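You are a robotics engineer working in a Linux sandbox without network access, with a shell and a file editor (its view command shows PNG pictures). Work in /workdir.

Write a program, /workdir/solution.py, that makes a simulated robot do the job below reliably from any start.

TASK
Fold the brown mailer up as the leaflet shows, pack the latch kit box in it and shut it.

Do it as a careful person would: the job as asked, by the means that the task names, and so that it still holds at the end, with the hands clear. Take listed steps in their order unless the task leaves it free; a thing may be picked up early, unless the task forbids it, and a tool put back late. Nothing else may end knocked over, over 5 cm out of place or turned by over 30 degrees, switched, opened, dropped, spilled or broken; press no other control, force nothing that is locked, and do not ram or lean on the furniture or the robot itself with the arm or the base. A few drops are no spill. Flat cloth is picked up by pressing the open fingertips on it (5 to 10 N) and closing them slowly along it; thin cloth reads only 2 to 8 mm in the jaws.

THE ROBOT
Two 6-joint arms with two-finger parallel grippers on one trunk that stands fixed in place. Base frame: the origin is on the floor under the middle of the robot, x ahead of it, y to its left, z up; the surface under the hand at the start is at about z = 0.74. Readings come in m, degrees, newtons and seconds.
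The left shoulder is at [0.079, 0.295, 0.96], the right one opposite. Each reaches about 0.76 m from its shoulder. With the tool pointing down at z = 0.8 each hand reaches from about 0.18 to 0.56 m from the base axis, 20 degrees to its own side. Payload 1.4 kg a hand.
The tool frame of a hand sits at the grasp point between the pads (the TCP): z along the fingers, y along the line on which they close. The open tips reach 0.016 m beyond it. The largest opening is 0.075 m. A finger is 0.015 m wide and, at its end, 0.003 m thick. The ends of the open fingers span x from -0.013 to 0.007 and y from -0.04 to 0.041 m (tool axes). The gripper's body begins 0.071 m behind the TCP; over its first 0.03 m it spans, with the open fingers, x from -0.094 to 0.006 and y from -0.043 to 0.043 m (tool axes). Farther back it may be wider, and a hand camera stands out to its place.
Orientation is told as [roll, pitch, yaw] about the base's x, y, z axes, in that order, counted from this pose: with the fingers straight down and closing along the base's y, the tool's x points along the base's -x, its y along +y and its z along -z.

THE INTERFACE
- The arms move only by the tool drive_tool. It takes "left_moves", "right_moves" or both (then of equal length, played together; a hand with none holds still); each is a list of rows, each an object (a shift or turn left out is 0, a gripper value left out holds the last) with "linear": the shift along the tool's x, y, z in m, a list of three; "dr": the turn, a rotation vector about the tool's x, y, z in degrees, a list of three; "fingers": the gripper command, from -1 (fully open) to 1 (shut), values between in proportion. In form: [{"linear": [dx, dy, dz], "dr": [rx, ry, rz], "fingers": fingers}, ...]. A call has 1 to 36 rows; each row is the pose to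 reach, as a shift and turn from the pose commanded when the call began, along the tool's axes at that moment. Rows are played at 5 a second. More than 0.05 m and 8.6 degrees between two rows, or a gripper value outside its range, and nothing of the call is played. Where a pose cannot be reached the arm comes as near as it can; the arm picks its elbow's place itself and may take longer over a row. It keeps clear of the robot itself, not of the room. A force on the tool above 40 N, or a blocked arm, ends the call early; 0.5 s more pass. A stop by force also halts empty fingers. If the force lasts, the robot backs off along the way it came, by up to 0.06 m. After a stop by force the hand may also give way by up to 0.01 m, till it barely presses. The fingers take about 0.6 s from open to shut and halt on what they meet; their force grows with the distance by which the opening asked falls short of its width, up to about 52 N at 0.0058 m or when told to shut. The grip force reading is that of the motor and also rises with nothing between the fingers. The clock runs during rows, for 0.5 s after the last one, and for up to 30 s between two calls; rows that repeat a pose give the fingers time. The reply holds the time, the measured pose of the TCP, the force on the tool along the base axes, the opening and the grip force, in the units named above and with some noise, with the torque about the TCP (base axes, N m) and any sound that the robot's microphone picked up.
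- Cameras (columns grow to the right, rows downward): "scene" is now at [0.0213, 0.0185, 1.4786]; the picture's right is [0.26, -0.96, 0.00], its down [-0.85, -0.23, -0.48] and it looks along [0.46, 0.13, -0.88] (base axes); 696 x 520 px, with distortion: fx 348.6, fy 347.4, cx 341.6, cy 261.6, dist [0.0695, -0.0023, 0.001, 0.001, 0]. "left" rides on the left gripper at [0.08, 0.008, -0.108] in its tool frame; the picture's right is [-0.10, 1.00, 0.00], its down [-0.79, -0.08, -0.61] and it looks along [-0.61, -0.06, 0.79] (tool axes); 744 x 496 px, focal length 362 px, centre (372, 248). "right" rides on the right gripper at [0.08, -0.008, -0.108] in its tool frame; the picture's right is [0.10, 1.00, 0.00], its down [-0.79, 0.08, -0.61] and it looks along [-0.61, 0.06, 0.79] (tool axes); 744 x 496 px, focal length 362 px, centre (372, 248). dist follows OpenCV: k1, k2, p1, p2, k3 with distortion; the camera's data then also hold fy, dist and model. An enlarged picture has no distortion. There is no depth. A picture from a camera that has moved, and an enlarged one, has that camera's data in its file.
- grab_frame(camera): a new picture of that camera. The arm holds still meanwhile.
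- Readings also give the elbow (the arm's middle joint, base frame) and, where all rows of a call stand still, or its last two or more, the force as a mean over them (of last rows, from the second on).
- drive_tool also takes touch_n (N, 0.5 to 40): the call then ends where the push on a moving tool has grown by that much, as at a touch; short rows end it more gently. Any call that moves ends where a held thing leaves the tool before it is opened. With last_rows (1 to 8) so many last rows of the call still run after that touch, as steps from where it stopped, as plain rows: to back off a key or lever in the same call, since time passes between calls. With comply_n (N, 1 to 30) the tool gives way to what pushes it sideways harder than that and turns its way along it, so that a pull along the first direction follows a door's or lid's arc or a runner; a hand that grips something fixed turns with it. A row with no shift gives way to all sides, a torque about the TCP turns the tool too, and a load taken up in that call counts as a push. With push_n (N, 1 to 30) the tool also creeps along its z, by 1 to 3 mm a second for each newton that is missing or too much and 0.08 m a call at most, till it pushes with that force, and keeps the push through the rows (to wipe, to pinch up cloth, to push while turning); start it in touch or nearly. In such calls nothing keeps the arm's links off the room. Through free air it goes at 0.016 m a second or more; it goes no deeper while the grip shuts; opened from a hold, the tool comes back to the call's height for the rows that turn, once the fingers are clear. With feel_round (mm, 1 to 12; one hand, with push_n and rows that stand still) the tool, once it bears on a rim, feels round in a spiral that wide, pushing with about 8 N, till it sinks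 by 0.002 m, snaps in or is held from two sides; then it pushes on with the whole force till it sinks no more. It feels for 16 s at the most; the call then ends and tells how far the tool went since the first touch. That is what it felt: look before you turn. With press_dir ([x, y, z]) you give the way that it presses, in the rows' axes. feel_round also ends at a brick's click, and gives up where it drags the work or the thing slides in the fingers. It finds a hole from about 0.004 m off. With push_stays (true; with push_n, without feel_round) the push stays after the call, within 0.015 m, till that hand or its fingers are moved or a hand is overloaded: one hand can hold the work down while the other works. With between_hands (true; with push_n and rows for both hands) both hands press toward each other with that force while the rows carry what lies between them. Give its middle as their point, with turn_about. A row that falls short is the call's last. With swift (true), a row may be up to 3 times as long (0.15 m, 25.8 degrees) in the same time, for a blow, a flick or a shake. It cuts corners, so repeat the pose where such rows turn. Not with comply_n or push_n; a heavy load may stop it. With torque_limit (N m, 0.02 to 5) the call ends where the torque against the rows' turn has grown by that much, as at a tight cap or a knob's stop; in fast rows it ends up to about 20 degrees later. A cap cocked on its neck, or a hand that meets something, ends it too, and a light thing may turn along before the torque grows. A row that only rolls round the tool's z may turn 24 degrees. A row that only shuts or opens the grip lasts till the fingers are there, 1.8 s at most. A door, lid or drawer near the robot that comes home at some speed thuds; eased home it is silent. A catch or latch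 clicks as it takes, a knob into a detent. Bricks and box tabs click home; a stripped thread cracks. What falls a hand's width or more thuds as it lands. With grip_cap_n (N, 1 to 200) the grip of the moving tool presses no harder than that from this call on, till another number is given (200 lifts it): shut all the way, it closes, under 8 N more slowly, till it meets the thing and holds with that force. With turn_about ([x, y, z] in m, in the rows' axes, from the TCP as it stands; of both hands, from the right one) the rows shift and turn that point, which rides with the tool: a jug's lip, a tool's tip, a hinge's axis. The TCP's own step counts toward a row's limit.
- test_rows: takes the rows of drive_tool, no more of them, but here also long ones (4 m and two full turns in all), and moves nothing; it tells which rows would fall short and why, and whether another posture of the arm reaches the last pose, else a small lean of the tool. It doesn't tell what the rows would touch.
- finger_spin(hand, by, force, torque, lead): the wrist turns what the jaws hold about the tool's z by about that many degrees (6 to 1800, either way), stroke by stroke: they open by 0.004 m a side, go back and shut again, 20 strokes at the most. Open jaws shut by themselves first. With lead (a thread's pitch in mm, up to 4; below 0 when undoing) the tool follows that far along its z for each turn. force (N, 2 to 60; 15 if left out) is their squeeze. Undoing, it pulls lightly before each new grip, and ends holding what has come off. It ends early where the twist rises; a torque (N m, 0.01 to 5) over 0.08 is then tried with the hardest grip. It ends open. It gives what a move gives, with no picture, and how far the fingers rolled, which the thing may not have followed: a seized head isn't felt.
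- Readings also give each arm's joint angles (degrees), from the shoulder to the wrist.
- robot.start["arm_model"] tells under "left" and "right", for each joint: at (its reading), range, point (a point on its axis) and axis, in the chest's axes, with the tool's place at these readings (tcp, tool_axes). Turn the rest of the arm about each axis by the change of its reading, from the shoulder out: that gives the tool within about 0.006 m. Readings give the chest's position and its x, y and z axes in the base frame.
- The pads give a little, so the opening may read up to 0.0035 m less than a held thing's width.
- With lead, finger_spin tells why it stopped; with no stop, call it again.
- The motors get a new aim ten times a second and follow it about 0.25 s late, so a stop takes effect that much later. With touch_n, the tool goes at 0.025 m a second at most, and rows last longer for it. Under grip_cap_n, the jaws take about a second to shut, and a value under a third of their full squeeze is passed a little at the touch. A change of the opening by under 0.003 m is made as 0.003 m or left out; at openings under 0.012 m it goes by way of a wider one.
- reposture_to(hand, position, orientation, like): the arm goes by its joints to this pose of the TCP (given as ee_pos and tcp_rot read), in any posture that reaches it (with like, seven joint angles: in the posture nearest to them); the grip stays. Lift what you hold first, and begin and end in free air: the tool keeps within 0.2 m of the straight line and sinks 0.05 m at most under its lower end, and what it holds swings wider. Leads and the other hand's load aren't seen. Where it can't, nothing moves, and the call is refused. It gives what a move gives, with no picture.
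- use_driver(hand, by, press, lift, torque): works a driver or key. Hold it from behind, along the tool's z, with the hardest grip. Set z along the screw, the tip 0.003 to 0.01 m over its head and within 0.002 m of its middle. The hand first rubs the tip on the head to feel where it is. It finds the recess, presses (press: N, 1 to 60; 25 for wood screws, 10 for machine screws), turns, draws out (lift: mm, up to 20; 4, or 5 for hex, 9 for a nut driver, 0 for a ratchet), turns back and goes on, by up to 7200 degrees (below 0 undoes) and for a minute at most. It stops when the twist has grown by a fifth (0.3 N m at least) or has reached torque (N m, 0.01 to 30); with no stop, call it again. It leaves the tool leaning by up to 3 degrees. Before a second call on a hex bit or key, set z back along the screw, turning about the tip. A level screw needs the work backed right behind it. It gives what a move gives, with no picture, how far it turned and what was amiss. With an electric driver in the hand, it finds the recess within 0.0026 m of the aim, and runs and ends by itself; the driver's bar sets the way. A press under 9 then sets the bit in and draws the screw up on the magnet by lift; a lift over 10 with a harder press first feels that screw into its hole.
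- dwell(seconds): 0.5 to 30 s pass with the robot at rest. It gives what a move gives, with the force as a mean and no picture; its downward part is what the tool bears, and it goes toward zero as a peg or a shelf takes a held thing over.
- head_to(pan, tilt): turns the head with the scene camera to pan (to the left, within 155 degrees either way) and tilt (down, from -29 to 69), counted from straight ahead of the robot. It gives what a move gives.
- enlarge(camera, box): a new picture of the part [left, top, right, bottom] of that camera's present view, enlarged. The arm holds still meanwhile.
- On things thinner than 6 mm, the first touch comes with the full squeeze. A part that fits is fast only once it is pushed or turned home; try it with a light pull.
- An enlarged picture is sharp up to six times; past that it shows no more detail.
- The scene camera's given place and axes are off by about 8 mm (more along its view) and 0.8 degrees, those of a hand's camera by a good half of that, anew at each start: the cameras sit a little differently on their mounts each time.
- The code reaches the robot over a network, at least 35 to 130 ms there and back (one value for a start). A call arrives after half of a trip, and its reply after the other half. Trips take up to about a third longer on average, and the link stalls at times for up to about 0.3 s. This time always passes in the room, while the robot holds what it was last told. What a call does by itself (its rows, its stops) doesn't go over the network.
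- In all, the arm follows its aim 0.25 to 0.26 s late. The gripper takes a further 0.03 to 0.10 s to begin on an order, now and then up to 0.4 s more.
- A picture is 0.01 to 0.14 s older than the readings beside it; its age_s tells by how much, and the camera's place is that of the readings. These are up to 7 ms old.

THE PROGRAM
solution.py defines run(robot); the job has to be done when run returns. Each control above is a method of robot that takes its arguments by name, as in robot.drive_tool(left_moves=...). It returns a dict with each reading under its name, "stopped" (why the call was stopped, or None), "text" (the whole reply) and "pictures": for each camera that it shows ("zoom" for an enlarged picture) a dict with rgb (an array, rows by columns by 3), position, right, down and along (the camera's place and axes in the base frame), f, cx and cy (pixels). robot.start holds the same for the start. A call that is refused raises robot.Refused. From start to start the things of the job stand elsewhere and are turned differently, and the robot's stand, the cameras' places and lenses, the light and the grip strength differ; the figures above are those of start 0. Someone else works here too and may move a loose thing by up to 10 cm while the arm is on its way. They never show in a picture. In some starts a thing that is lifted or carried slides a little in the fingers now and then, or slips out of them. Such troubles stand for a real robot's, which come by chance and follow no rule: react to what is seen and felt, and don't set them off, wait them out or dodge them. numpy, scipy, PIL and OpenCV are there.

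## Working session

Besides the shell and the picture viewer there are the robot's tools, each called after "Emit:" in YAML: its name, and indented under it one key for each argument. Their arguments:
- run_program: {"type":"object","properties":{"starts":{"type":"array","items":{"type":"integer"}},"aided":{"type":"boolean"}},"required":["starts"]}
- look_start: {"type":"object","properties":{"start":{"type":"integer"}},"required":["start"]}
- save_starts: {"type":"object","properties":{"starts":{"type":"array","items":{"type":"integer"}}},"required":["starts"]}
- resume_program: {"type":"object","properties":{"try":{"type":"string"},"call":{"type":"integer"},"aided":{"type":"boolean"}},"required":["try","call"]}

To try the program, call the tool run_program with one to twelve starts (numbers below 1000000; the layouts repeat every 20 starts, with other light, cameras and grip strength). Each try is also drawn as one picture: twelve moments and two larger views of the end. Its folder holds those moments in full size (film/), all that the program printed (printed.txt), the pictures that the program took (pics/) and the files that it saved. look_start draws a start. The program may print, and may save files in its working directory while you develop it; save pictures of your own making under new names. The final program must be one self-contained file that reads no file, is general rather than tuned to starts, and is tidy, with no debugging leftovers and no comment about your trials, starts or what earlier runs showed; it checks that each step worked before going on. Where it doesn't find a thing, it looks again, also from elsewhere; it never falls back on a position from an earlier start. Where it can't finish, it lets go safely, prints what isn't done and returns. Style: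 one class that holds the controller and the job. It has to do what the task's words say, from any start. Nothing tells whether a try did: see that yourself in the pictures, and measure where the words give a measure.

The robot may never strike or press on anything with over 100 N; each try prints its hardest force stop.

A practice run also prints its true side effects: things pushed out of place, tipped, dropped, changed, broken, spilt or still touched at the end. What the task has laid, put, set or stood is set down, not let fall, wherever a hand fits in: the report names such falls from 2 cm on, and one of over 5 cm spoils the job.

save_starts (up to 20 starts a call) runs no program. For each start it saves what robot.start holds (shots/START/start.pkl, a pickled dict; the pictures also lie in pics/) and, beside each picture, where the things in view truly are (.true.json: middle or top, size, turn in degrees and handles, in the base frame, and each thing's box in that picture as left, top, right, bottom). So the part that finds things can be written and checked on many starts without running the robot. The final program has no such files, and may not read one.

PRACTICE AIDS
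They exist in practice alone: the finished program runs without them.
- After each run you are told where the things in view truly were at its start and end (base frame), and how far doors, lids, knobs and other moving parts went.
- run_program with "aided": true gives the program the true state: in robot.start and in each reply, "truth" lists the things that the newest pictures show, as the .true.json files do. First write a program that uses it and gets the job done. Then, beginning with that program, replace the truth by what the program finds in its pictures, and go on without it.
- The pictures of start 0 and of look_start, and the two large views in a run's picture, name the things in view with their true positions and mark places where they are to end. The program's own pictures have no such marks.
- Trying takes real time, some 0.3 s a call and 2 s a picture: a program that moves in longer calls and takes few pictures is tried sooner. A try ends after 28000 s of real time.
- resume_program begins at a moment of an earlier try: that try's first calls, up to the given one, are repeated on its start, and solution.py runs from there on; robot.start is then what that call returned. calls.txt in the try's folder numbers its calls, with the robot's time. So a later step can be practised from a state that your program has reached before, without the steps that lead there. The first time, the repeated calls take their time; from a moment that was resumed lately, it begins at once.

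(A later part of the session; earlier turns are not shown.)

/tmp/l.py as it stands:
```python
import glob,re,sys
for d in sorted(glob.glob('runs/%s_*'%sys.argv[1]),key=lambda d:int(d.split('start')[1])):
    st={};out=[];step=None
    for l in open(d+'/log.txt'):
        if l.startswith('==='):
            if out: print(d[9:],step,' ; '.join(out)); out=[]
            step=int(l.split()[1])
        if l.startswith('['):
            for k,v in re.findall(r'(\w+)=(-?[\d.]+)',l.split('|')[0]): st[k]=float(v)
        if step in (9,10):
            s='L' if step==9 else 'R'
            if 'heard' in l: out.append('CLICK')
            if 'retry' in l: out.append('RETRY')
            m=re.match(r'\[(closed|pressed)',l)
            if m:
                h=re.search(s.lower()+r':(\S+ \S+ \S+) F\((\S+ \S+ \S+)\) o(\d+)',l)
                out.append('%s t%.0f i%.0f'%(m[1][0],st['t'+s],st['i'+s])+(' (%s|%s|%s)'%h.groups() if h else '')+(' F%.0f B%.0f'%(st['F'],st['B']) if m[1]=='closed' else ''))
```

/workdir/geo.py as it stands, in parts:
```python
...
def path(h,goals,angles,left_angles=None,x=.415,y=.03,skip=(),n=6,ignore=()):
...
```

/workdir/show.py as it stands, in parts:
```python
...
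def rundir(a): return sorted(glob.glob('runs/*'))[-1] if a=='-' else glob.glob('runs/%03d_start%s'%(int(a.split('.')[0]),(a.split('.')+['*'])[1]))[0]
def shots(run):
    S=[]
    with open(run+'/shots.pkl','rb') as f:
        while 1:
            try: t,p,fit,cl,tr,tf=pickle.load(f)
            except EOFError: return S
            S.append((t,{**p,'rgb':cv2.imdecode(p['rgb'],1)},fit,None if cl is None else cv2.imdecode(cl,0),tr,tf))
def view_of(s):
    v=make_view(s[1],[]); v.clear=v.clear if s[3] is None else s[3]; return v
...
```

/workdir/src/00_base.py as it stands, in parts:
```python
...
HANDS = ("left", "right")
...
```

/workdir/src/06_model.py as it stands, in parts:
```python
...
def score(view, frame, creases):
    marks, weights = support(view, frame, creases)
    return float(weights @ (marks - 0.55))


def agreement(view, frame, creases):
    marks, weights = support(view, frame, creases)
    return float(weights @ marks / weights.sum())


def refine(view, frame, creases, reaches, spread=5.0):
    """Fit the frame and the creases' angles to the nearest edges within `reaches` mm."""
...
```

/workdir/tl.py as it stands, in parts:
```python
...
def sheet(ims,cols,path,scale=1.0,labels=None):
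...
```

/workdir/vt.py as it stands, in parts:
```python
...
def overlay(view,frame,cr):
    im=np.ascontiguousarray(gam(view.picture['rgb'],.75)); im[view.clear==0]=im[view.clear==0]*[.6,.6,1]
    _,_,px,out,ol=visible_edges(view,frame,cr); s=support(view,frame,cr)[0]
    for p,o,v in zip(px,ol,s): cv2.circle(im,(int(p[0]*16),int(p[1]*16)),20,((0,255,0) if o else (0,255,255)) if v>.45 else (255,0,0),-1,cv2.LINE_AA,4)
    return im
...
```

View /workdir/v/b.png

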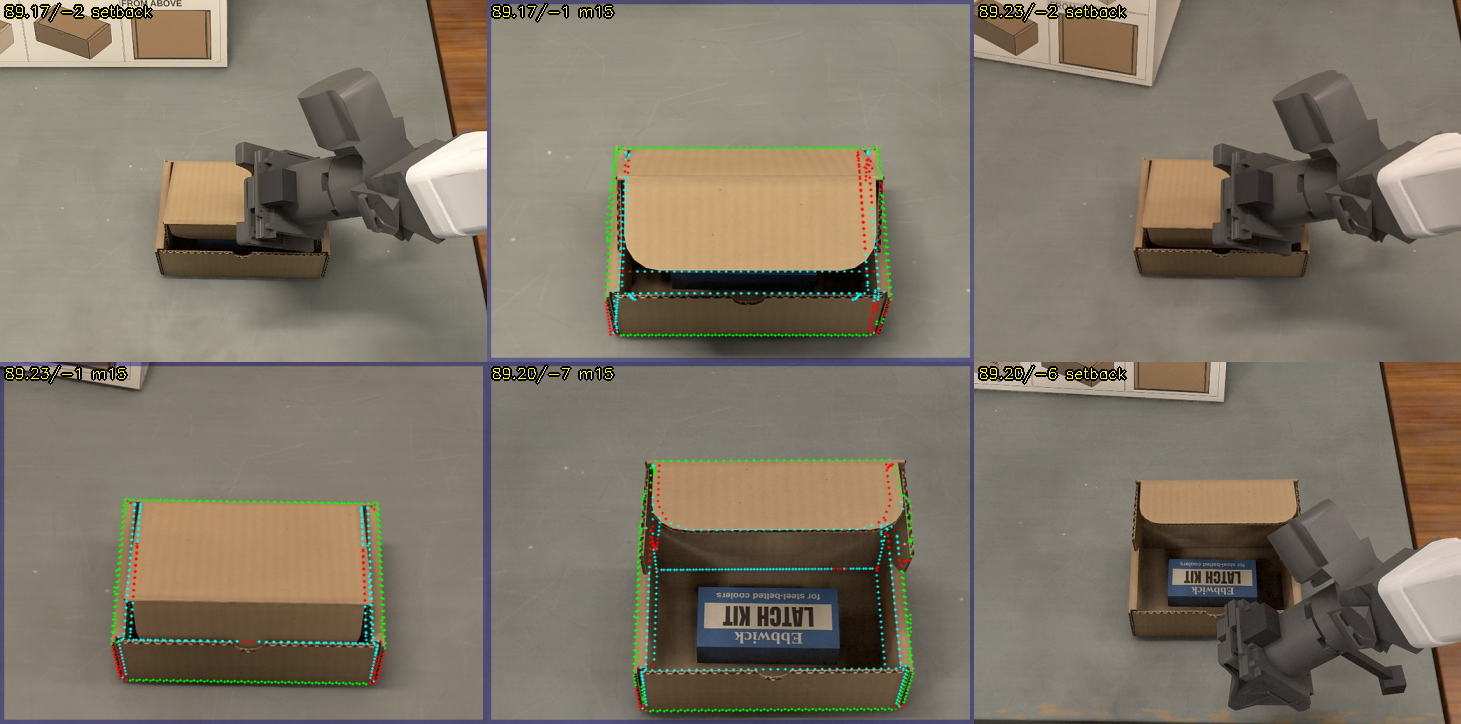

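```bash
cd /workdir; export OMP_NUM_THREADS=1; cat vt.py | head -40; cat geo.py | head -20; cat > /tmp/j.py <<'E'
import sys; sys.path.insert(0,'/workdir')
from show import *
import time
for spec in sys.argv[1:]:
    r,i=spec.split('/'); s=shots(rundir(r))[int(i)]; v=view_of(s); f,c=s[2]
    print(spec, s[0], 'fit', {k:round(c[k]) for k in ('back','lid','tuck','left wing','right wing')}, 'score %.1f agr %.2f'%(score(v,f,c),agreement(v,f,c)), 'true',{k:s[4].get(k) for k in('lid','tuck')})
    c={**c,'back':90.5,'left wing':88,'right wing':88}
    for h in HANDS: c.update({h+' '+p:89.5 for p in('outer','top','inner','front_ear','back_ear')})
    t0=time.time(); R=[]
    for lid in range(0,93,3):
        R+=[(score(v,f,{**c,'lid':lid,'tuck':t}),lid,t) for t in range(30,131,5)]
    R.sort(reverse=True); print('  ',[(round(a,1),b,d) for a,b,d in R[:7]], 'shut %.1f'%score(v,f,{**c,'lid':91,'tuck':88}), '%.1fs'%(time.time()-t0))
E
python3 /tmp/j.py 89.17/-1 89.23/-1 89.20/-7 89.14/-2 89.14/-1 89.12/-1 89.15/-1 89.18/-1 89.21/-1
```

```text
"""offline vision test helpers"""
from geo import *
import time
NAME={'F':'front','B':'back','lid':'lid','tuck':'tuck'}
for s,h in (('L','left'),('R','right')):
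    NAME.update({f'e{s}F':h+' front_ear',f'e{s}B':h+' back_ear','o'+s:h+' outer','t'+s:h+' top','i'+s:h+' inner','w'+s:h+' wing'})
exec([l for l in open('src/90_dev.py') if l.startswith('SHORT')][0])
def true_creases(truth): return {NAME[SHORT[n[13:]]]:t['now'] for n,t in truth.items() if n[13:] in SHORT}
def overlay(view,frame,cr):
    im=np.ascontiguousarray(gam(view.picture['rgb'],.75)); im[view.clear==0]=im[view.clear==0]*[.6,.6,1]
    _,_,px,out,ol=visible_edges(view,frame,cr); s=support(view,frame,cr)[0]
    for p,o,v in zip(px,ol,s): cv2.circle(im,(int(p[0]*16),int(p[1]*16)),20,((0,255,0) if o else (0,255,255)) if v>.45 else (255,0,0),-1,cv2.LINE_AA,4)
    return im
def old_shots(runs,cp='runs/069_start0/cp_left.pkl'):
    d=pickle.load(open(cp,'rb'))[1]; j=MailerJob.__new__(MailerJob); j.arms=d['arms']; last={n:0. for n in NAME.values()}
    for r in runs:
        for tag,pic,frame,truth,hands in pickle.load(open(f'runs/{r}_start0/shots.pkl','rb')):
            j.joints=lambda h:hands[h][0]; j.reply={h+'_opening':hands[h][1] for h in HANDS}
            last={**last,**true_creases(truth)}
            yield tag,make_view(pic,j.capsules()),frame,last,truth
"""offline geometry helpers: rough hand shapes, mailer panels, clearance"""
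from tl import *
import glob
exec(''.join(open(f).read() for f in sorted(glob.glob('src/[0-8]*.py'))))
np.set_printoptions(precision=1, suppress=True, linewidth=200)
START=pickle.load(open('shots/12/start.pkl','rb'))
def links(arm,q):
    R,s=np.eye(3),np.zeros(3); out=[]
    for i in range(6):
        p=R@arm.points[i]+s; R=R@turn(arm.axes[i]*(q[i]-arm.at[i])); s=p-R@arm.points[i]; out.append((R,s))
    return out
from scipy.spatial import ConvexHull
def box(x,y,z): return np.array([(a,b,c) for a in x for b in y for c in z],float)
def cyl(a,b,r,n=10):
    a,b=np.array(a,float),np.array(b,float); d=unit(b-a); e=unit(np.cross(d,[.3,.5,.8])); f=np.cross(d,e)
    return np.array([p+r*(e*np.cos(t)+f*np.sin(t)) for p in (a,b) for t in np.arange(n)*2*np.pi/n])
def shapes(hand,op):
    """(name, link index, convex vertices in tool mm at j5=90,j6=0)"""
    S=[]
    for s in (1,-1):
89.17/-1 m15 fit {'back': 92, 'lid': 89, 'tuck': 109, 'left wing': 87, 'right wing': 90} score 61.5 agr 0.82 true {'lid': None, 'tuck': None}
   [(49.2, 90, 105), (49.1, 90, 130), (49.1, 90, 125), (49.1, 90, 115), (49.1, 90, 110), (49.0, 90, 120), (48.5, 90, 95)] shut 45.3 3.8s
89.23/-1 m15 fit {'back': 92, 'lid': 89, 'tuck': 90, 'left wing': 85, 'right wing': 92} score 55.1 agr 0.84 true {'lid': None, 'tuck': None}
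   [(75.3, 69, 105), (74.6, 69, 110), (68.6, 69, 115), (63.7, 69, 100), (60.8, 69, 130), (60.1, 69, 125), (59.7, 69, 120)] shut 56.5 3.7s
89.20/-7 m15 fit {'back': 28, 'lid': 88, 'tuck': 61, 'left wing': 89, 'right wing': 74} score 94.0 agr 0.87 true {'lid': None, 'tuck': 71.4}
   [(101.1, 12, 70), (95.3, 12, 75), (86.6, 12, 95), (85.8, 12, 100), (85.8, 12, 105), (84.9, 12, 90), (84.7, 12, 110)] shut 39.4 3.8s
89.14/-2 m15 fit {'back': 98, 'lid': 0, 'tuck': 73, 'left wing': 89, 'right wing': 89} score 95.8 agr 0.90 true {'lid': None, 'tuck': 70.0}
   [(92.6, 12, 70), (92.0, 12, 65), (76.6, 12, 90), (76.4, 12, 75), (75.6, 12, 85), (75.3, 12, 95), (74.8, 12, 80)] shut 37.4 4.0s
89.14/-1 m15 fit {'back': 91, 'lid': 91, 'tuck': 90, 'left wing': 89, 'right wing': 89} score 79.3 agr 0.95 true {'lid': 91.4, 'tuck': 88.2}
   [(76.5, 90, 85), (75.4, 90, 95), (75.4, 90, 100), (75.3, 90, 105), (75.3, 90, 110), (75.3, 90, 90), (75.2, 90, 115)] shut 81.1 3.8s
89.12/-1 m15 fit {'back': 91, 'lid': 96, 'tuck': 90, 'left wing': 86, 'right wing': 92} score 77.5 agr 0.93 true {'lid': None, 'tuck': None}
   [(66.7, 90, 100), (66.6, 90, 90), (66.6, 90, 105), (66.6, 90, 110), (66.5, 90, 95), (66.4, 90, 120), (66.4, 90, 115)] shut 75.7 3.9s
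89.15/-1 m15 fit {'back': 91, 'lid': 96, 'tuck': 90, 'left wing': 86, 'right wing': 90} score 81.2 agr 0.95 true {'lid': None, 'tuck': None}
   [(72.3, 90, 85), (72.1, 90, 105), (72.0, 90, 115), (72.0, 90, 100), (72.0, 90, 110), (71.9, 90, 90), (71.8, 90, 130)] shut 78.0 4.0s
89.18/-1 m15 fit {'back': 91, 'lid': 96, 'tuck': 90, 'left wing': 84, 'right wing': 90} score 77.8 agr 0.93 true {'lid': None, 'tuck': None}
   [(70.4, 90, 85), (69.9, 90, 100), (69.8, 90, 115), (69.7, 90, 105), (69.7, 90, 95), (69.7, 90, 90), (69.6, 90, 110)] shut 75.4 3.6s
89.21/-1 m15 fit {'back': 91, 'lid': 92, 'tuck': 90, 'left wing': 86, 'right wing': 91} score 76.7 agr 0.94 true {'lid': None, 'tuck': None}
   [(66.3, 90, 85), (65.7, 90, 100), (65.7, 90, 105), (65.7, 90, 95), (65.7, 90, 90), (65.7, 90, 110), (65.7, 90, 125)] shut 77.2 3.6s
```

```bash
cd /workdir; sed -n '/=== 11/,$p' runs/089_start22/log.txt | cut -c1-250; echo; for s in 12 15 17 20 22 18; do echo "#### $s"; sed -n '/=== 3/,/=== 4/p' runs/089_start$s/log.txt | grep -v '^\[[0-9]' | cut -c1-170; done
```

```text
=== 11 call 439 t 812 real 1664: the kit box is not packed
kit [ 550.3 -225.6   59.4] ([0.554, -0.224, 0.754], -120.0, 0)
hover [ 550.6 -225.4   59.4] ([0.554, -0.224, 0.754], -120.0, 0) [ 1.1 -1. ]
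[gripped] wL=9.3 | 0 -0 y-0.2 | r:259 128 3 F(1 -0 0) o0
SETBACK the kit box was missed ['pack', 'take_kit']
[at setback]  | 0 -0 y-0.2 |
  measure 0.93 at [422.4  32.6 -91.9] err [-0.1  0.2 -0.1] eLF=98/90 tL=82/90 iL=96/89 eLB=82/90
kit [ 645.2 -240.9   56.9] ([0.649, -0.239, 0.754], -123.0, 0)
hover [ 645.5 -240.7   56.6] ([0.649, -0.239, 0.754], -123.0, 0) [-8.9  8.2]
SETBACK a finger came down on the kit box ['pack', 'take_kit']
[at setback]  | 0 0 y0.1 | r:261 241 21 F(-1 -4 0) o75
  measure 0.93 at [422.5  32.7 -91.9] err [-0.1  0.3 -0. ] eLF=98/90 tL=82/90 iL=95/89 eLB=82/90
--- retry call 482
kit [ 645.3 -240.9   57. ] ([0.649, -0.239, 0.754], -123.0, 0)
hover [ 645.5 -240.7   56.8] ([0.649, -0.239, 0.754], -123.0, 0) [-8.9  8.2]
[gripped]  | 0 0 y0.0 | r:262 239 16 F(0 -1 2) o53
SETBACK the right arm does not reach its place ['pack', 'carry_kit', 'move', 'posture']
[at setback]  | 0 0 y0.0 | r:262 232 18 F(-0 3 -3) o53
  measure 0.94 at [422.4  32.6 -92. ] err [-0.1  0.2 -0.1] eLF=99/90 tL=83/90 iL=95/89 eLB=82/90
--- retry call 508
kit [ 554.9 -230.7   55.7] ([0.559, -0.229, 0.754], 56.0, 0)
hover [ 555.3 -230.6   55.6] ([0.559, -0.229, 0.754], 56.0, 0) [ 1.9 -1.9]
[gripped]  | 0 0 y0.1 | r:265 135 3 F(0 2 3) o50
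[down] B=89 | -1 -3 y0.9 | r:8 0 10 F(2 -0 0) o58
--- retry call 523
[end] B=89 F=89 eLB=90 eLF=90 eRB=90 eRF=90 iL=89 iR=90 oL=90 oR=90 tL=90 tR=90 wL=9.3 | -1 -3 y0.9 | r:189 -22 108 F(-1 0 -1) o58

#### 12
=== 3 call 119 t 170 real 266: the front wall is not up
  measure 0.96 at [360.7  32.2 -91.5] err [ 0.7  0.1 -0. ] 
[bite]  | 0 -2 y-0.2 | r:58 -91 -2 F(-1 -2 19) o69
[prised] F=8.7 | -0 0 y-0.0 | r:56 -84 13 F(1 -1 18) o59
  measure 0.96 at [362.7  31.8 -91.3] err [0.6 0.1 0. ] 
[bite]  | -0 -2 y-0.2 | r:58 -91 -2 F(0 -3 20) o72
[prised] F=11 | -0 -1 y-0.2 | r:56 -83 14 F(1 -1 20) o61
  measure 0.96 at [362.7  32.1 -91.4] err [1.  0.1 0.1] 
[bite]  | 0 -4 y-0.4 | r:58 -91 -2 F(-1 -2 20) o70
[prised] F=40 | 0 -1 y-0.3 | r:57 -85 14 F(1 -2 19) o59
  measure 0.95 at [364.1  32.  -91.4] err [ 1.3 -0.   0.2] 
[bite] F=14 | 0 -4 y-0.4 | r:58 -92 -2 F(1 -0 21) o68
[prised] F=49 | 0 -3 y-0.5 | r:57 -84 14 F(1 -3 19) o60
  measure 0.96 at [362.4  32.  -91.7] err [1.4 0.1 0.2] 
SETBACK the front wall's edge kept slipping off the pad ['raise_front', 'prise_front']
[at setback] F=20 | 0 -1 y-0.2 | r:56 -83 60 F(0 0 -1) o75
  measure 0.98 at [361.2  31.8 -91.7] err [ 0.2 -0.3  0.2] eLB=5/0
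--- retry call 166
[over] eLF=-14 eRF=-14 | 0 0 y0.2 | r:65 2 37 F(-0 -5 7) o40
  measure 0.95 at [361.7  31.4 -91.6] err [ 0.  -0.2 -0.1] eLB=5/0
=== 4 call 186 t 316 real 505: the back wall is not up
#### 15
=== 3 call 119 t 167 real 279: the front wall is not up
  measure 0.97 at [358.6  31.3 -90.6] err [ 0.6 -0.  -0. ] 
[bite]  | -0 -2 y-0.1 | r:56 -92 -1 F(-2 1 21) o66
[prised] F=6.1 | -0 -1 y-0.1 | r:55 -84 14 F(2 -2 19) o60
  measure 0.96 at [358.7  31.6 -90.6] err [1.4 0.2 0.1] 
[bite]  | 0 -3 y-0.3 | r:57 -91 -1 F(0 0 21) o67
   STOPPED call 135 stopped in row 7 (right hand): the force on the tool passed its limit at 40 N (the reading ['stops so far: 1, the hardest at 40 N']
SETBACK stopped in row 7 (right hand): the force on the tool passed its limit at 40 N (the readings are from after the stop); the commanded pose is now the measured one [
[at setback] F=10 | 0 -2 y-0.2 | r:60 -90 16 F(0 0 1) o62
  measure 0.98 at [357.9  31.3 -90.7] err [0.2 0.  0.1] eLF=4/0 eRF=4/0
--- retry call 147
  measure 0.96 at [358.3  31.4 -90.8] err [ 0.5 -0.   0.1] 
[bite]  | -0 -3 y-0.2 | r:56 -91 -1 F(1 1 20) o67
[prised] F=42 | -1 -1 y-0.1 | r:55 -85 14 F(3 -2 19) o60
  measure 0.96 at [358.1  31.8 -90.7] err [1.2 0.2 0.2] 
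[bite] F=16 | 0 -3 y-0.2 | r:57 -90 -1 F(-1 1 21) o67
[prised] F=49 | -0 -2 y-0.2 | r:56 -84 14 F(2 -2 19) o58
  measure 0.95 at [357.9  32.  -90.8] err [1.3 0.  0.1] 
[bite] F=20 | -0 -4 y-0.3 | r:57 -90 -1 F(1 -1 21) o64
[prised] F=56 | -0 -4 y-0.3 | r:56 -83 14 F(1 -2 19) o59
  measure 0.95 at [355.1  32.1 -91. ] err [ 1.3 -0.   0.1] 
[over] eLF=-18 eRF=-18 | 1 -0 y0.4 |
  measure 0.95 at [354.9  31.4 -90.7] err [ 0.  0. -0.] 
=== 4 call 194 t 325 real 566: the back wall is not up
#### 17
=== 3 call 119 t 186 real 288: the front wall is not up
  measure 0.99 at [360.5  36.1 -90.4] err [ 0.7  0.4 -0. ] 
[bite]  | 0 -3 y-0.2 | r:57 -90 -0 F(1 -1 21) o67
   STOPPED call 127 stopped in row 8 (right hand): the force on the tool passed its limit at 40 N (the reading ['stops so far: 1, the hardest at 40 N']
SETBACK stopped in row 8 (right hand): the force on the tool passed its limit at 40 N (the readings are from after the stop); the commanded pose is now the measured one [
[at setback] F=11 | 0 -1 y-0.1 | r:61 -89 23 F(-0 0 -0) o64
  measure 0.98 at [360.1  36.2 -90.4] err [0.2 0.3 0.1] eLF=4/0 eLB=5/0 eRF=4/0
--- retry call 139
  measure 0.99 at [360.4  36.3 -90.4] err [0.5 0.3 0.1] eRB=5/0 eLB=4/0
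[bite]  | 0 -3 y-0.4 | r:57 -89 -0 F(0 1 22) o68
[prised] F=43 | -0 1 y-0.2 | r:55 -82 16 F(1 -0 20) o59
  measure 0.95 at [362.6  37.3 -90.4] err [1.5 0.5 0.1] eRB=5/0
[bite] F=17 | 0 -4 y-0.4 | r:58 -90 -0 F(-0 0 22) o65
[prised] F=53 | 0 -4 y-0.4 | r:57 -83 16 F(1 -3 19) o60
  measure 0.96 at [360.4  37.4 -90.6] err [1.4 0.5 0.1] eRB=5/0
[over] F=143 eLF=-18 eRF=-18 | 1 0 y0.7 | r:66 3 36 F(1 -4 7) o40
  measure 0.93 at [360.6  36.3 -89.9] err [ 0.2  0.4 -0. ] 
=== 4 call 178 t 311 real 503: the back wall is not up
#### 20
=== 3 call 119 t 170 real 285: the front wall is not up
  measure 0.97 at [358.5  31.8 -91.8] err [ 0.5 -0.1 -0. ] 
[bite]  | 0 -2 y-0.2 | r:56 -92 -2 F(-0 -2 21) o67
[prised] F=8.9 | -0 -1 y-0.1 | r:55 -82 14 F(0 -1 19) o59
  measure 0.96 at [359.   32.  -91.8] err [1.1 0.1 0.2] 
[bite]  | 0 -2 y-0.4 | r:58 -91 -2 F(0 -2 20) o71
[prised] F=41 | -0 0 y-0.2 | r:57 -85 15 F(-0 0 18) o59
  measure 0.96 at [361.1  32.3 -91.8] err [ 1.3 -0.2  0.2] 
[bite] F=13 | 0 -3 y-0.3 | r:57 -92 -1 F(-2 0 21) o67
[prised] F=45 | -0 -1 y-0.3 | r:56 -85 15 F(-0 -1 20) o58
  measure 0.95 at [362.   32.2 -91.8] err [ 1.4 -0.2  0.1] 
[bite] F=17 | -0 -2 y-0.4 | r:57 -93 -2 F(-0 -2 21) o73
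[prised] F=43 | -0 -1 y-0.3 | r:56 -85 15 F(-0 -1 18) o59
  measure 0.95 at [362.8  32.4 -91.8] err [ 1.4 -0.1  0.2] 
SETBACK the front wall's edge kept slipping off the pad ['raise_front', 'prise_front']
[at setback] F=18 | -0 -1 y-0.2 | r:55 -87 60 F(0 -0 -1) o75
  measure 0.98 at [361.9  31.9 -91.9] err [ 0.5 -0.6  0.1] 
--- retry call 166
  measure 0.99 at [362.3  32.1 -91.9] err [ 0.9 -0.4  0. ] 
[bite]  | -0 -4 y-0.3 | r:59 -94 -1 F(0 -3 20) o70
[prised] F=45 | -0 -3 y-0.2 | r:57 -86 15 F(0 -2 20) o60
  measure 0.95 at [360.7  32.4 -92.1] err [ 1.  -0.1  0. ] 
[bite] F=20 | 0 -3 y-0.3 | r:58 -92 -2 F(-1 -2 20) o72
[prised] F=46 | -0 0 y-0.2 | r:57 -84 14 F(1 -1 18) o58
  measure 0.95 at [362.2  32.8 -92.2] err [1.1 0.1 0.2] 
[bite] F=20 | 0 -2 y-0.2 | r:58 -92 -2 F(1 -3 21) o74
[prised] F=42 | -1 0 y-0.2 | r:57 -85 14 F(1 -1 19) o59
  measure 0.95 at [363.8  33.  -92.2] err [ 1.1 -0.2  0.1] 
[bite] F=19 | 0 -4 y-0.3 | r:57 -91 -1 F(-1 0 20) o65
[prised] F=54 | -0 -3 y-0.3 | r:56 -84 14 F(1 -1 18) o58
  measure 0.95 at [362.4  33.1 -92.4] err [ 1.4 -0.1  0.1] 
[over] eLF=-14 eRF=-14 | 1 1 y1.0 |
  measure 0.97 at [363.2  31.9 -91.4] err [ 0.2 -0.2 -0.1] 
=== 4 call 221 t 396 real 680: the back wall is not up
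#### 22
=== 3 call 119 t 164 real 273: the front wall is not up
  measure 0.97 at [367.2  30.7 -89.7] err [ 0.4  0.4 -0. ] 
[bite]  | 0 -2 y-0.1 | r:56 -91 -1 F(1 -2 23) o67
[prised]  | 0 -1 y-0.1 | r:54 -83 15 F(2 -3 20) o58
  measure 0.97 at [365.2  30.8 -89.8] err [-0.7  0.2 -0. ] 
[bite]  | 0 -2 y-0.1 | r:58 -90 -0 F(1 -0 22) o67
[prised]  | 0 -1 y-0.1 | r:56 -83 15 F(2 -2 20) o58
  measure 0.97 at [364.8  31.2 -90. ] err [ 0.2  0.7 -0. ] 
[bite]  | 1 -2 y-0.2 | r:57 -90 -1 F(0 -1 22) o67
[prised] F=4.9 | -0 -1 y-0.2 | r:56 -82 15 F(2 -2 20) o58
  measure 0.96 at [364.8  31.6 -90.1] err [0.8 0.3 0.1] 
[bite]  | 0 -3 y-0.1 | r:57 -90 -1 F(1 0 22) o69
[prised] F=8.2 | 0 -1 y-0.0 | r:56 -84 15 F(2 -2 20) o59
  measure 0.96 at [365.1  31.9 -90.1] err [1.  0.4 0. ] 
SETBACK the front wall's edge kept slipping off the pad ['raise_front', 'prise_front']
[at setback]  | 0 -1 y-0.0 | r:56 -86 60 F(0 1 -1) o75
  measure 0.98 at [364.2  31.6 -90.1] err [0.1 0.1 0. ] eLF=4/0 eRF=4/0
--- retry call 166
  measure 0.99 at [364.6  31.5 -90.2] err [ 0.5  0.1 -0. ] 
[bite]  | 0 -3 y-0.1 | r:56 -90 -0 F(-0 0 21) o67
[prised] F=41 | -1 -1 y-0.1 | r:55 -85 16 F(2 -3 20) o59
  measure 0.96 at [365.4  32.4 -90.1] err [1.2 0.5 0.1] 
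[bite] F=13 | 0 -3 y-0.3 | r:57 -90 -1 F(1 -0 21) o67
[prised] F=46 | -0 -1 y-0.2 | r:56 -84 16 F(2 -3 20) o60
  measure 0.96 at [365.9  32.8 -90.2] err [1.1 0.4 0.1] 
[bite] F=18 | 0 -4 y-0.3 | r:57 -89 -0 F(-0 1 21) o65
[prised] F=52 | 0 -2 y-0.2 | r:56 -84 15 F(1 -3 20) o58
  measure 0.96 at [365.2  33.3 -90.3] err [1.2 0.6 0.1] 
[over] F=143 eLF=-18 eRF=-18 | 1 0 y0.6 | r:65 2 37 F(0 -5 8) o40
  measure 0.95 at [365.2  32.4 -89.8] err [-0.1  0.3 -0.1] 
=== 4 call 213 t 365 real 624: the back wall is not up
#### 18
=== 3 call 125 t 189 real 298: the front wall is not up
  measure 0.99 at [361.3  30.3 -90.7] err [ 0.5  0.  -0. ] 
[bite]  | 0 -2 y-0.1 | r:57 -91 -1 F(-1 0 21) o68
[prised] F=12 | -0 -1 y-0.1 | r:56 -81 14 F(-0 0 20) o57
  measure 0.96 at [362.   30.7 -90.7] err [1.6 0.  0.2] 
[bite]  | 0 -3 y-0.4 | r:56 -90 -1 F(1 1 22) o69
[prised] F=44 | -0 0 y-0.3 | r:55 -82 15 F(1 -1 18) o60
  measure 0.96 at [363.4  31.2 -90.7] err [1.3 0.2 0.2] 
[bite] F=17 | 0 -4 y-0.3 | r:57 -90 -1 F(1 -1 21) o67
[prised] F=50 | -0 -1 y-0.3 | r:56 -82 15 F(1 -2 19) o59
  measure 0.96 at [363.8  31.7 -90.9] err [1.1 0.1 0.1] 
[over] eLF=-17 eRF=-17 | 1 -0 y0.3 |
  measure 0.95 at [363.5  30.6 -90.6] err [-0.  -0.2 -0.1] 
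=== 4 call 172 t 298 real 484: the back wall is not up
```

```bash
cd /workdir; echo; grep -h -A1 '^\[prised\]' runs/085_*/log.txt | grep prised | sed 's/|.*//' | tr '\n' ' '; echo; for s in runs/085_* runs/089_*; do echo -n "$s: "; sed -n '/=== 3/,/=== 4/p' $s/log.txt | grep -E '^\[(prised|bite)|STOPPED' | sed -E 's/\[bite\]( F=([0-9.]+))?.* o([0-9]+)/(\2 o\3)/; s/\[prised\]( F=([0-9.]+))?.*/\2/; s/.*STOPPED.*/STOP/' | tr '\n' ' '; echo; done
```

```text
[prised] F=9.0  [prised] F=39  [prised] F=50  [prised] F=54  [prised] F=7.7  [prised] F=41  [prised] F=51  [prised] F=11  [prised] F=44  [prised] F=53  [prised] F=36  [prised] F=45  [prised] F=54  [prised] F=10  [prised] F=43  [prised] F=53  [prised] F=8.1  [prised] F=40  [prised] F=51  [prised] F=12  [prised] F=46  [prised] F=9.8  [prised] F=53  [prised] F=12  [prised] F=46  [prised] F=52  [prised] F=34  [prised] F=44  [prised] F=53  [prised] F=12  [prised] F=45  [prised] F=54  [prised] F=23  [prised] F=48  [prised] F=60  
runs/085_start0: STOP ( o68) 9.0 ( o71) 39 (14 o68) 50 (20 o68) 54 
runs/085_start1: ( o67) 7.7 ( o67) 41 (14 o65) STOP ( o64) 51 
runs/085_start10: ( o67) 11 ( o70) 44 (18 o66) 53 
runs/085_start11: ( o67) 36 (12 o67) 45 (19 o65) 54 
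runs/085_start2: ( o69) 10 ( o67) 43 (17 o66) 53 
runs/085_start3: ( o66) 8.1 ( o68) 40 (15 o68) 51 
runs/085_start4: ( o69) 12 ( o66) 46 
runs/085_start5: ( o66) 9.8 ( o68) STOP ( o63) 53 
runs/085_start6: ( o68) 12 ( o67) 46 (18 o66) 52 
runs/085_start7: ( o68) 34 (11 o67) 44 (18 o65) 53 
runs/085_start8: ( o66) 12 ( o70) 45 (18 o66) 54 
runs/085_start9: ( o70) 23 (12 o69) 48 (21 o65) 60 
runs/089_start12: ( o69) 8.7 ( o72) 11 ( o70) 40 (14 o68) 49 
runs/089_start13: ( o68) 12 ( o68) 45 (20 o65) 56 
runs/089_start14: ( o68) 11 ( o67) 44 (17 o65) 52 
runs/089_start15: ( o66) 6.1 ( o67) STOP ( o67) 42 (16 o67) 49 (20 o64) 56 
runs/089_start16: ( o71) 37 (13 o69) 49 (20 o68) 59 
runs/089_start17: ( o67) STOP ( o68) 43 (17 o65) 53 
runs/089_start18: ( o68) 12 ( o69) 44 (17 o67) 50 
runs/089_start19: ( o69) 12 ( o68) 45 (19 o66) 55 
runs/089_start20: ( o67) 8.9 ( o71) 41 (13 o67) 45 (17 o73) 43 ( o70) 45 (20 o72) 46 (20 o74) 42 (19 o65) 54 
runs/089_start21: ( o67) 9.5 ( o67) 42 (15 o67) 48 (19 o65) 55 
runs/089_start22: ( o67)  ( o67)  ( o67) 4.9 ( o69) 8.2 ( o67) 41 (13 o67) 46 (18 o65) 52 
runs/089_start23: ( o66) 12 ( o66) 46 (19 o66) 53 
```

```bash
cd /workdir; for s in 13 19; do echo "#### $s"; sed -n '/=== 9/,/=== 10/p' runs/089_start$s/log.txt | sed -n '/\[245/,$p' | cut -c1-200 | head -48; done; for s in 16 22; do echo "#### $s"; sed -n '/=== 10/,/=== 11/p' runs/089_start$s/log.txt | sed -n '/\[245/,$p' | cut -c1-200 | head -14; done; python3 /tmp/l.py 089 | cut -c1-200
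```

```text
#### 13
[245 [ 4 -3  2]] iL=68 | -1 -3 y-0.8 | l:80 -2 23 F(0 -2 2) o33
SETBACK FORCED ['roll_side', 'sweep', '_note']
[at setback]  | -1 -3 y-0.8 |
  measure 0.90 at [410.7  32.  -94.5] err [-0.   0.5 -0.1] tL=85/48 iL=-4/34
--- retry call 318
[lid] B=85 eLB=82 iL=34 lid=1.2 oL=50 tL=48 | 1 -3 y-0.9 UP1 t1 | r:64 61 115 F(-1 2 0) o2
  measure 0.90 at [406.2  31.  -95.2] err [-0.1  0.7  0.2] iL=-2/34
  measure 0.87 at [416.7  32.3 -90.3] err [1.  0.5 0. ] iL=1/34
[steady]  | 1 -2 y-0.5 | r:66 64 111 F(-0 1 8) o2
[caught] eLB=88 iL=44 oL=76 | 1 -2 y-0.6 | l:71 -9 62 F(4 -4 5) o72
[201 [4 1 2]] F=89 eLF=114 iL=115 oL=82 tL=1.0 | 2 -1 y-0.6 | l:72 -5 49 F(1 -4 7) o57
[220 [ 7 -1 12]] F=92 eLB=89 eLF=122 iL=126 oL=87 tL=-11 | 2 -2 y-0.6 | l:70 -4 47 F(7 -9 20) o53
[245 [18 -6 24]] B=88 | 5 3 y-1.6 | l:65 1 46 F(9 -8 21) o51 r:70 67 111 F(2 2 8) o2
SETBACK the card does not give way ['roll_side', 'sweep']
[at setback]  | 5 3 y-1.6 |
  measure 0.90 at [398.   32.7 -91.2] err [-0.3  0.5  0. ] tL=80/15 iL=7/71 oL=43/50
--- retry call 349
[lid] B=86 F=85 eLB=83 eLF=92 iL=71 oL=50 tL=15 | -0 -3 y-1.0 | r:63 61 115 F(-1 1 -1) o2
  measure 0.91 at [393.5  32.8 -91.9] err [ 0.1  0.1 -0.1] iL=11/71
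  measure 0.86 at [415.8  31.3 -90. ] err [ 0.4  0.9 -0. ] iL=15/71
[steady]  | -0 -1 y-0.7 | r:64 64 113 F(-0 2 7) o2
[caught] eLB=87 iL=81 oL=73 tL=-0.3 | -0 -1 y-0.6 | l:74 -8 61 F(6 -4 4) o72
[201 [14  0 -7]] iL=109 oL=69 tL=5.5 | 0 -1 y-0.6 | l:84 -3 44 F(3 -1 4) o60
[220 [15 -1  0]] eLF=97 iL=111 oL=70 | 0 -1 y-0.6 | l:83 -3 42 F(4 -5 10) o60
[245 [21 -3  6]] F=88 eLF=110 oL=77 | 0 -1 y-0.6 | l:81 -2 41 F(3 -8 17) o60
[closed] B=88 eLF=103 oL=74 | 0 2 y-1.3 | l:82 1 40 F(1 -8 18) o60
SETBACK the side wall did not close ['roll_side']
[at setback]  | 0 2 y-1.3 |
  measure 0.89 at [413.1  27.2 -94.9] err [-0.3  0.8 -0.1] tL=72/12 iL=17/71 oL=40/49
--- retry call 381
[lid] B=85 F=85 eLB=82 eLF=92 iL=70 oL=49 tL=12 | -0 -4 y-0.9 | r:64 61 114 F(-0 1 0) o2
  measure 0.89 at [408.2  28.7 -95.6] err [-0.2  0.6 -0.1] iL=18/70
  measure 0.86 at [417.5  32.9 -90.4] err [ 0.4  0.9 -0.1] iL=20/70
[steady]  | 1 -1 y-0.6 | r:66 64 111 F(2 2 6) o2
[caught] eLB=87 iL=76 oL=73 tL=2.1 | 1 -1 y-0.6 | l:74 -8 62 F(4 -4 5) o72
[201 [16  0 -9]] iL=107 oL=64 tL=4.6 | 1 -1 y-0.6 | l:87 -4 43 F(3 -2 2) o63
[220 [17 -1 -6]] eLB=86 eLF=95 iL=110 tL=7.0 | 1 -1 y-0.6 | l:89 -3 39 F(4 -6 10) o63
[245 [20 -4  2]] F=88 eLF=109 oL=70 | 1 -1 y-0.7 | l:85 -1 38 F(4 -7 15) o60
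[closed] eLF=104 oL=68 | 1 -0 y-0.9 | l:88 0 38 F(2 -11 21) o60
SETBACK the side wall did not close ['roll_side']
[at setback]  | 1 -0 y-0.9 |
  measure 0.89 at [412.5  29.4 -95. ] err [-0.2  0.6  0. ] tL=67/12 iL=21/71 oL=41/49
--- retry call 413
[lid] F=85 eLB=83 eLF=92 iL=70 oL=49 tL=12 | 0 -3 y-1.0 | r:64 62 115 F(-1 3 -0) o2
  measure 0.89 at [408.7  29.7 -95.9] err [-0.1  0.7 -0.2] iL=23/70
  measure 0.86 at [417.1  33.4 -90.5] err [ 0.5  1.  -0.2] iL=26/70
[steady]  | 1 -2 y-0.1 | r:65 63 112 F(-1 3 7) o2
[caught] eLB=87 iL=82 oL=73 tL=-2.6 | 1 -1 y-0.2 | l:74 -8 61 F(5 -4 4) o72 r:65 63 112 F(2 1 7) o2
#### 19
[245 [ 3 -3  1]] iL=58 tL=94 | -1 -1 y-0.7 | l:80 -2 22 F(0 -2 3) o33
SETBACK FORCED ['roll_side', 'sweep', '_note']
[at setback]  | -1 -1 y-0.7 |
  measure 0.88 at [412.9  29.3 -94.5] err [ 0.1 -0.3 -0.1] tL=82/51 iL=-7/28
--- retry call 318
[lid] B=86 eLB=83 eLF=87 iL=28 lid=1.2 oL=50 tL=51 | -0 -3 y-0.9 | r:64 61 113 F(-1 2 -1) o2
  measure 0.87 at [409.4  29.4 -95.3] err [-0.1 -0.5 -0. ] iL=-5/28
  measure 0.86 at [419.1  31.4 -90.4] err [ 1.  -0.1 -0.1] iL=-1/28
[steady]  | 0 -3 y-0.4 | r:66 62 111 F(-0 3 8) o2
[caught] eLB=88 iL=32 oL=77 tL=56 | 0 -3 y-0.4 | l:69 -10 64 F(5 -6 4) o73
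   STOPPED call 332 stopped in row 5 (left hand): the held thing left the tool; the commanded pose is now the  []
[201 [0 2 0]] F=89 eLF=113 iL=65 oL=86 tL=52 | 1 -2 y-0.5 | l:69 -5 45 F(0 -2 3) o54
[220 [ 5  0 10]] F=92 eLB=94 eLF=120 iL=72 oL=91 tL=46 | 1 -2 y-0.5 | l:70 -4 43 F(2 -6 10) o47
[245 [ 2  3 -9]] F=90 eLB=89 eLF=90 iL=87 oL=89 tL=81 | 1 -2 y-0.6 | l:88 -8 17 F(0 -1 0) o30
   call 336 heard click, click
[closed] iL=100 | 1 -2 y-0.6 | l:86 -6 13 F(-0 -1 1) o10
[pinched] B=88 | 0 -2 y-0.7 | l:87 32 16 F(-0 0 2) o9
[pressed]  | 0 -2 y-0.6 | l:90 26 8 F(-1 -0 22) o9
[pressed] iL=88 tL=91 | 0 -2 y-0.7 | l:89 24 5 F(-2 -0 24) o22
  measure 0.87 at [416.4  30.6 -90.8] err [ 0.1 -0.7 -0.1] tL=84/91 iL=94/89 eLB=83/90
=== 10 call 346 t 648 real 1270: the right side wall is not rolled in
#### 16
[245 [ 5 -7  6]] iR=51 | -2 -3 y0.7 | r:77 2 26 F(0 -1 2) o33
SETBACK FORCED ['roll_side', 'sweep', '_note']
[at setback]  | -2 -3 y0.7 |
  measure 0.95 at [418.3  30.7 -90.4] err [-0.4  0.4 -0.2] tL=94/90 eLF=82/90 iL=83/90 tR=-6/56 iR=83/24 eLB=83/90 oR=56/50
--- retry call 357
[lid] eRB=85 iR=24 oR=50 tR=56 | 1 -0 y0.6 | l:64 62 114 F(1 1 -1) o2
  measure 0.93 at [417.9  29.8 -89.8] err [-0.2  0.5 -0.3] tL=94/89 eLB=83/90 iL=83/90 eLF=83/90 iR=81/24
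[steady]  | 1 1 y0.5 | l:65 62 112 F(-0 0 8) o2
[caught] eRB=88 eRF=88 iR=27 oR=78 tR=60 | 1 1 y0.6 | r:71 -10 64 F(5 -3 5) o73
   STOPPED call 368 stopped in row 2 (right hand): the held thing left the tool; the commanded pose is now the []
[201 [ 3  2 -4]] iR=48 oR=82 tR=73 | 1 1 y0.7 | r:73 -6 43 F(1 -1 3) o55
[220 [ 1  0 -4]] oR=88 tR=87 | 1 1 y0.6 | r:76 -5 30 F(0 -1 2) o47
[245 [ 4 -2  0]] iR=56 oR=90 tR=99 | 1 1 y0.7 | r:81 -3 23 F(2 -3 1) o30
   STOPPED call 372 stopped in row 3 (right hand): the held thing left the tool; the commanded pose is now the []
#### 22
[245 [ 4 -6  3]] iR=51 oR=89 | -1 2 y-0.2 | r:79 1 25 F(-0 -1 2) o33
SETBACK FORCED ['roll_side', 'sweep', '_note']
[at setback]  | -1 2 y-0.2 |
  measure 0.92 at [421.7  30.5 -91.2] err [-0.3 -0.1  0.1] eLF=99/90 tL=80/91 iL=98/89 tR=88/55 iR=-13/25 eLB=82/90
--- retry call 404
[lid] iR=25 oR=50 tR=55 | 0 1 y-0.4 | l:63 61 116 F(-0 -2 -2) o2
  measure 0.91 at [421.1  30.1 -91.6] err [-0.3 -0.4  0.2] tL=81/91 eLB=82/90 iL=97/89 eLF=98/90 iR=-13/25
[steady]  | -0 0 y-0.2 | l:65 61 112 F(1 -1 7) o2
[caught] eRF=88 iR=28 oR=78 tR=61 | -0 0 y-0.2 | r:71 -10 63 F(5 -3 5) o73
   STOPPED call 415 stopped in row 2 (right hand): the held thing left the tool; the commanded pose is now the []
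[201 [ 3  3 -2]] iR=48 oR=82 tR=72 | -1 0 y-0.1 | r:72 -7 44 F(2 -3 3) o55
[220 [ 1  0 -2]] iR=51 oR=87 tR=84 | -1 0 y-0.1 | r:75 -4 32 F(0 0 2) o47
[245 [ 4 -4 -1]] iR=57 oR=89 tR=98 | -1 0 y-0.1 | r:81 -2 23 F(1 -2 3) o30
[closed] iR=109 tR=69 | -2 1 y-0.1 | r:87 -3 24 F(1 -2 7) o10
start12 9 c t80 i101 (88 -1 20|-1 -3 6|9) F85 B84 ; CLICK ; p t82 i99 (91 28 11|1 -2 25|9) ; p t91 i89 (93 26 5|0 -0 26|22)
start12 10 c t70 i108 (87 -0 23|0 -2 6|10) F87 B88 ; p t77 i103 (92 26 8|-1 -1 24|9) ; CLICK ; p t84 i96 (91 26 8|-1 -1 21|9) ; p t91 i88 (92 23 3|-1 1 26|22)
start14 9 c t78 i101 (87 -4 15|-0 1 1|10) F85 B85 ; CLICK ; p t90 i90 (93 29 11|1 -2 25|10) ; p t90 i90 (94 27 7|1 -1 26|22)
start14 10 c t72 i100 (82 0 25|1 -1 8|14) F87 B87 ; p t80 i101 (90 25 11|0 -1 24|9) ; CLICK ; p t91 i89 (93 24 6|-0 -2 28|22)
start15 9 c t69 i108 (87 -0 21|1 -2 6|11) F86 B84 ; p t74 i106 (90 24 8|1 -2 26|9) ; p t77 i103 (90 26 11|1 -4 25|9) ; CLICK ; p t91 i90 (89 26 10|1 -2 25|9) ; p t91 i90 (91 23 5|0 -1 26|22)
start15 10 c t76 i104 (89 -1 23|-1 0 5|9) F87 B87 ; CLICK ; p t82 i98 (91 27 8|-1 1 23|9) ; p t90 i89 (91 26 5|-2 1 24|22)
start16 9 c t77 i103 (86 -2 16|-0 1 2|10) F84 B84 ; CLICK ; p t81 i99 (91 26 9|-0 -1 25|9) ; p t90 i90 (91 24 4|0 -1 27|22)
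start16 10 RETRY ; CLICK ; c t80 i99 (89 -3 22|1 1 2|10) F88 B88 ; p t82 i99 (93 30 13|1 -2 24|9) ; p t91 i88 (95 27 6|0 -1 25|22)
start17 9 c t69 i110 (89 -1 22|0 -4 10|10) F86 B84 ; p t69 i110 (91 21 7|1 -3 26|10) ; CLICK ; p t84 i96 (91 24 9|-0 -2 24|9) ; p t91 i89 (92 21 3|-1 0 25|22)
start17 10 c t69 i107 (87 -0 25|1 -1 6|11) F88 B89 ; p t69 i107 (91 24 11|2 -4 27|12) ; CLICK ; p t86 i94 (93 25 11|0 -4 24|9) ; p t91 i89 (95 23 6|-1 -2 27|22)
start18 9 c t70 i104 (86 -2 24|1 -5 13|13) F85 B85 ; p t70 i110 (91 21 9|2 -4 30|10) ; p t68 i112 (92 23 10|2 -3 27|9) ; p t73 i107 (92 24 10|2 -6 26|9) ; CLICK ; p t91 i89 (92 22 6|2 -5 29|22)
start18 10 c t73 i99 (86 0 26|3 -1 8|14) F88 B87 ; p t77 i104 (92 23 10|2 -3 26|9) ; CLICK ; p t80 i100 (92 24 10|1 -4 26|9) ; p t91 i89 (93 21 4|-1 -1 26|22)
start19 9 RETRY ; CLICK ; c t81 i100 (86 -6 13|-0 -1 1|10) F90 B86 ; p t81 i100 (90 26 8|-1 -0 22|9) ; p t91 i88 (89 24 5|-2 -0 24|22)
start19 10 c t71 i102 (86 -2 22|2 -2 7|14) F90 B88 ; p t69 i107 (91 20 8|1 -3 28|12) ; CLICK ; p t84 i96 (91 23 10|1 -4 25|9) ; p t90 i90 (92 20 3|0 -2 26|22)
start20 9 c t70 i109 (89 -1 20|1 -2 7|10) F85 B85 ; p t75 i105 (92 25 9|-0 -1 25|9) ; CLICK ; p t86 i95 (93 26 9|1 -2 24|9) ; p t90 i90 (92 23 5|-0 1 26|22)
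start20 10 c t71 i102 (85 0 25|3 -2 6|13) F88 B87 ; p t74 i106 (90 22 7|-0 -3 24|9) ; p t77 i103 (90 22 7|0 -3 24|9) ; CLICK ; p t86 i94 (89 22 7|-2 -2 21|9) ; p t92 i88 (90 18 1|-2 -1 26|22)
start21 9 c t70 i110 (88 -1 23|1 -4 10|9) F86 B84 ; p t70 i110 (91 26 10|2 -2 26|8) ; p t70 i110 (92 28 12|2 -5 25|9) ; p t74 i107 (92 28 12|2 -4 26|9) ; CLICK ; p t90 i91 (92 24 5|1 -3 27|22)
start21 10 c t69 i106 (86 1 26|1 -1 7|12) F88 B88 ; CLICK ; p t91 i90 (91 24 9|-0 -4 24|9) ; p t91 i90 (93 22 4|-0 -3 26|22)
start22 9 c t77 i104 (87 0 19|0 -0 5|9) F86 B83 ; CLICK ; p t81 i99 (89 27 10|0 -2 24|9) ; p t91 i88 (89 25 6|-1 0 25|22)
start22 10 RETRY ; c t69 i109 (87 -3 24|1 -2 7|10) F88 B88 ; p t69 i109 (90 25 11|3 -2 26|10) ; p t76 i104 (92 26 12|1 -3 26|9) ; CLICK ; p t81 i100 (92 28 13|2 -5 25|9) ; p t90 i90 (93 24 6|0 -2 26|2
start23 9 c t75 i105 (87 -1 21|-0 -2 7|9) F85 B85 ; CLICK ; p t81 i99 (88 27 10|1 -3 26|9) ; p t91 i89 (90 25 5|0 -1 25|22)
start23 10 c t72 i100 (84 0 25|1 1 4|14) F87 B87 ; p t69 i108 (93 19 6|1 -4 27|10) ; p t77 i103 (91 23 11|1 -7 26|9) ; p t77 i103 (91 24 11|2 -5 26|9) ; CLICK ; p t91 i89 (93 20 3|1 -3 28|22)
```

```bash
cd /workdir; export OMP_NUM_THREADS=1; cat > /tmp/j2.py <<'E'
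import sys; sys.path.insert(0,'/workdir')
from show import *
s=shots(rundir('89.17'))[-1]; v=view_of(s); f,c=s[2]
c={**c,'back':90.5,'front':89.5,'left wing':88,'right wing':88}
for h in HANDS: c.update({h+' '+p:89.5 for p in('outer','top','inner','front_ear','back_ear')})
f=f-[0,.0028,0]
R=[]
for lid in range(20,60,2):
    R+=[(score(v,f,{**c,'lid':lid,'tuck':t}),lid,t) for t in range(50,131,3)]
R.sort(reverse=True); print([(round(a,1),b,d) for a,b,d in R[:10]])
ims=[]
for _,l,t in R[:1]:
    ff,cc=refine(v,f,{**c,'lid':l,'tuck':t},(5,3,3)); print(score(v,ff,cc),agreement(v,ff,cc),cc); ims.append(overlay(v,ff,cc))
ims.append(gam(s[1]['rgb'],.75))
sheet(ims,2,'v/a.png',1.0,['a','b'])
E
python3 /tmp/j2.py
```

```text
[(57.4, 42, 77), (57.3, 42, 80), (57.2, 42, 74), (57.0, 42, 71), (56.8, 42, 68), (56.3, 44, 89), (56.1, 44, 86), (56.0, 42, 65), (55.8, 42, 83), (55.7, 44, 83)]
61.20176883613246 0.8122722460466139 {'front': np.float64(90.78121982680463), 'back': np.float64(92.0845544639381), 'lid': np.float64(39.86324864995938), 'tuck': np.float64(76.53870430915275), 'left front_ear': np.float64(89.17032552811688), 'left back_ear': np.float64(89.35186854423785), 'left outer': np.float64(90.3571558437692), 'left top': np.float64(88.6845707302824), 'left inner': np.float64(88.53016101182763), 'left wing': np.float64(87.7656902908892), 'right front_ear': np.float64(89.56307735694347), 'right back_ear': np.float64(89.50926990687775), 'right outer': np.float64(89.20600382289798), 'right top': np.float64(90.12577464056423), 'right inner': np.float64(89.96861774180745), 'right wing': np.float64(90.64415591121956)}
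```

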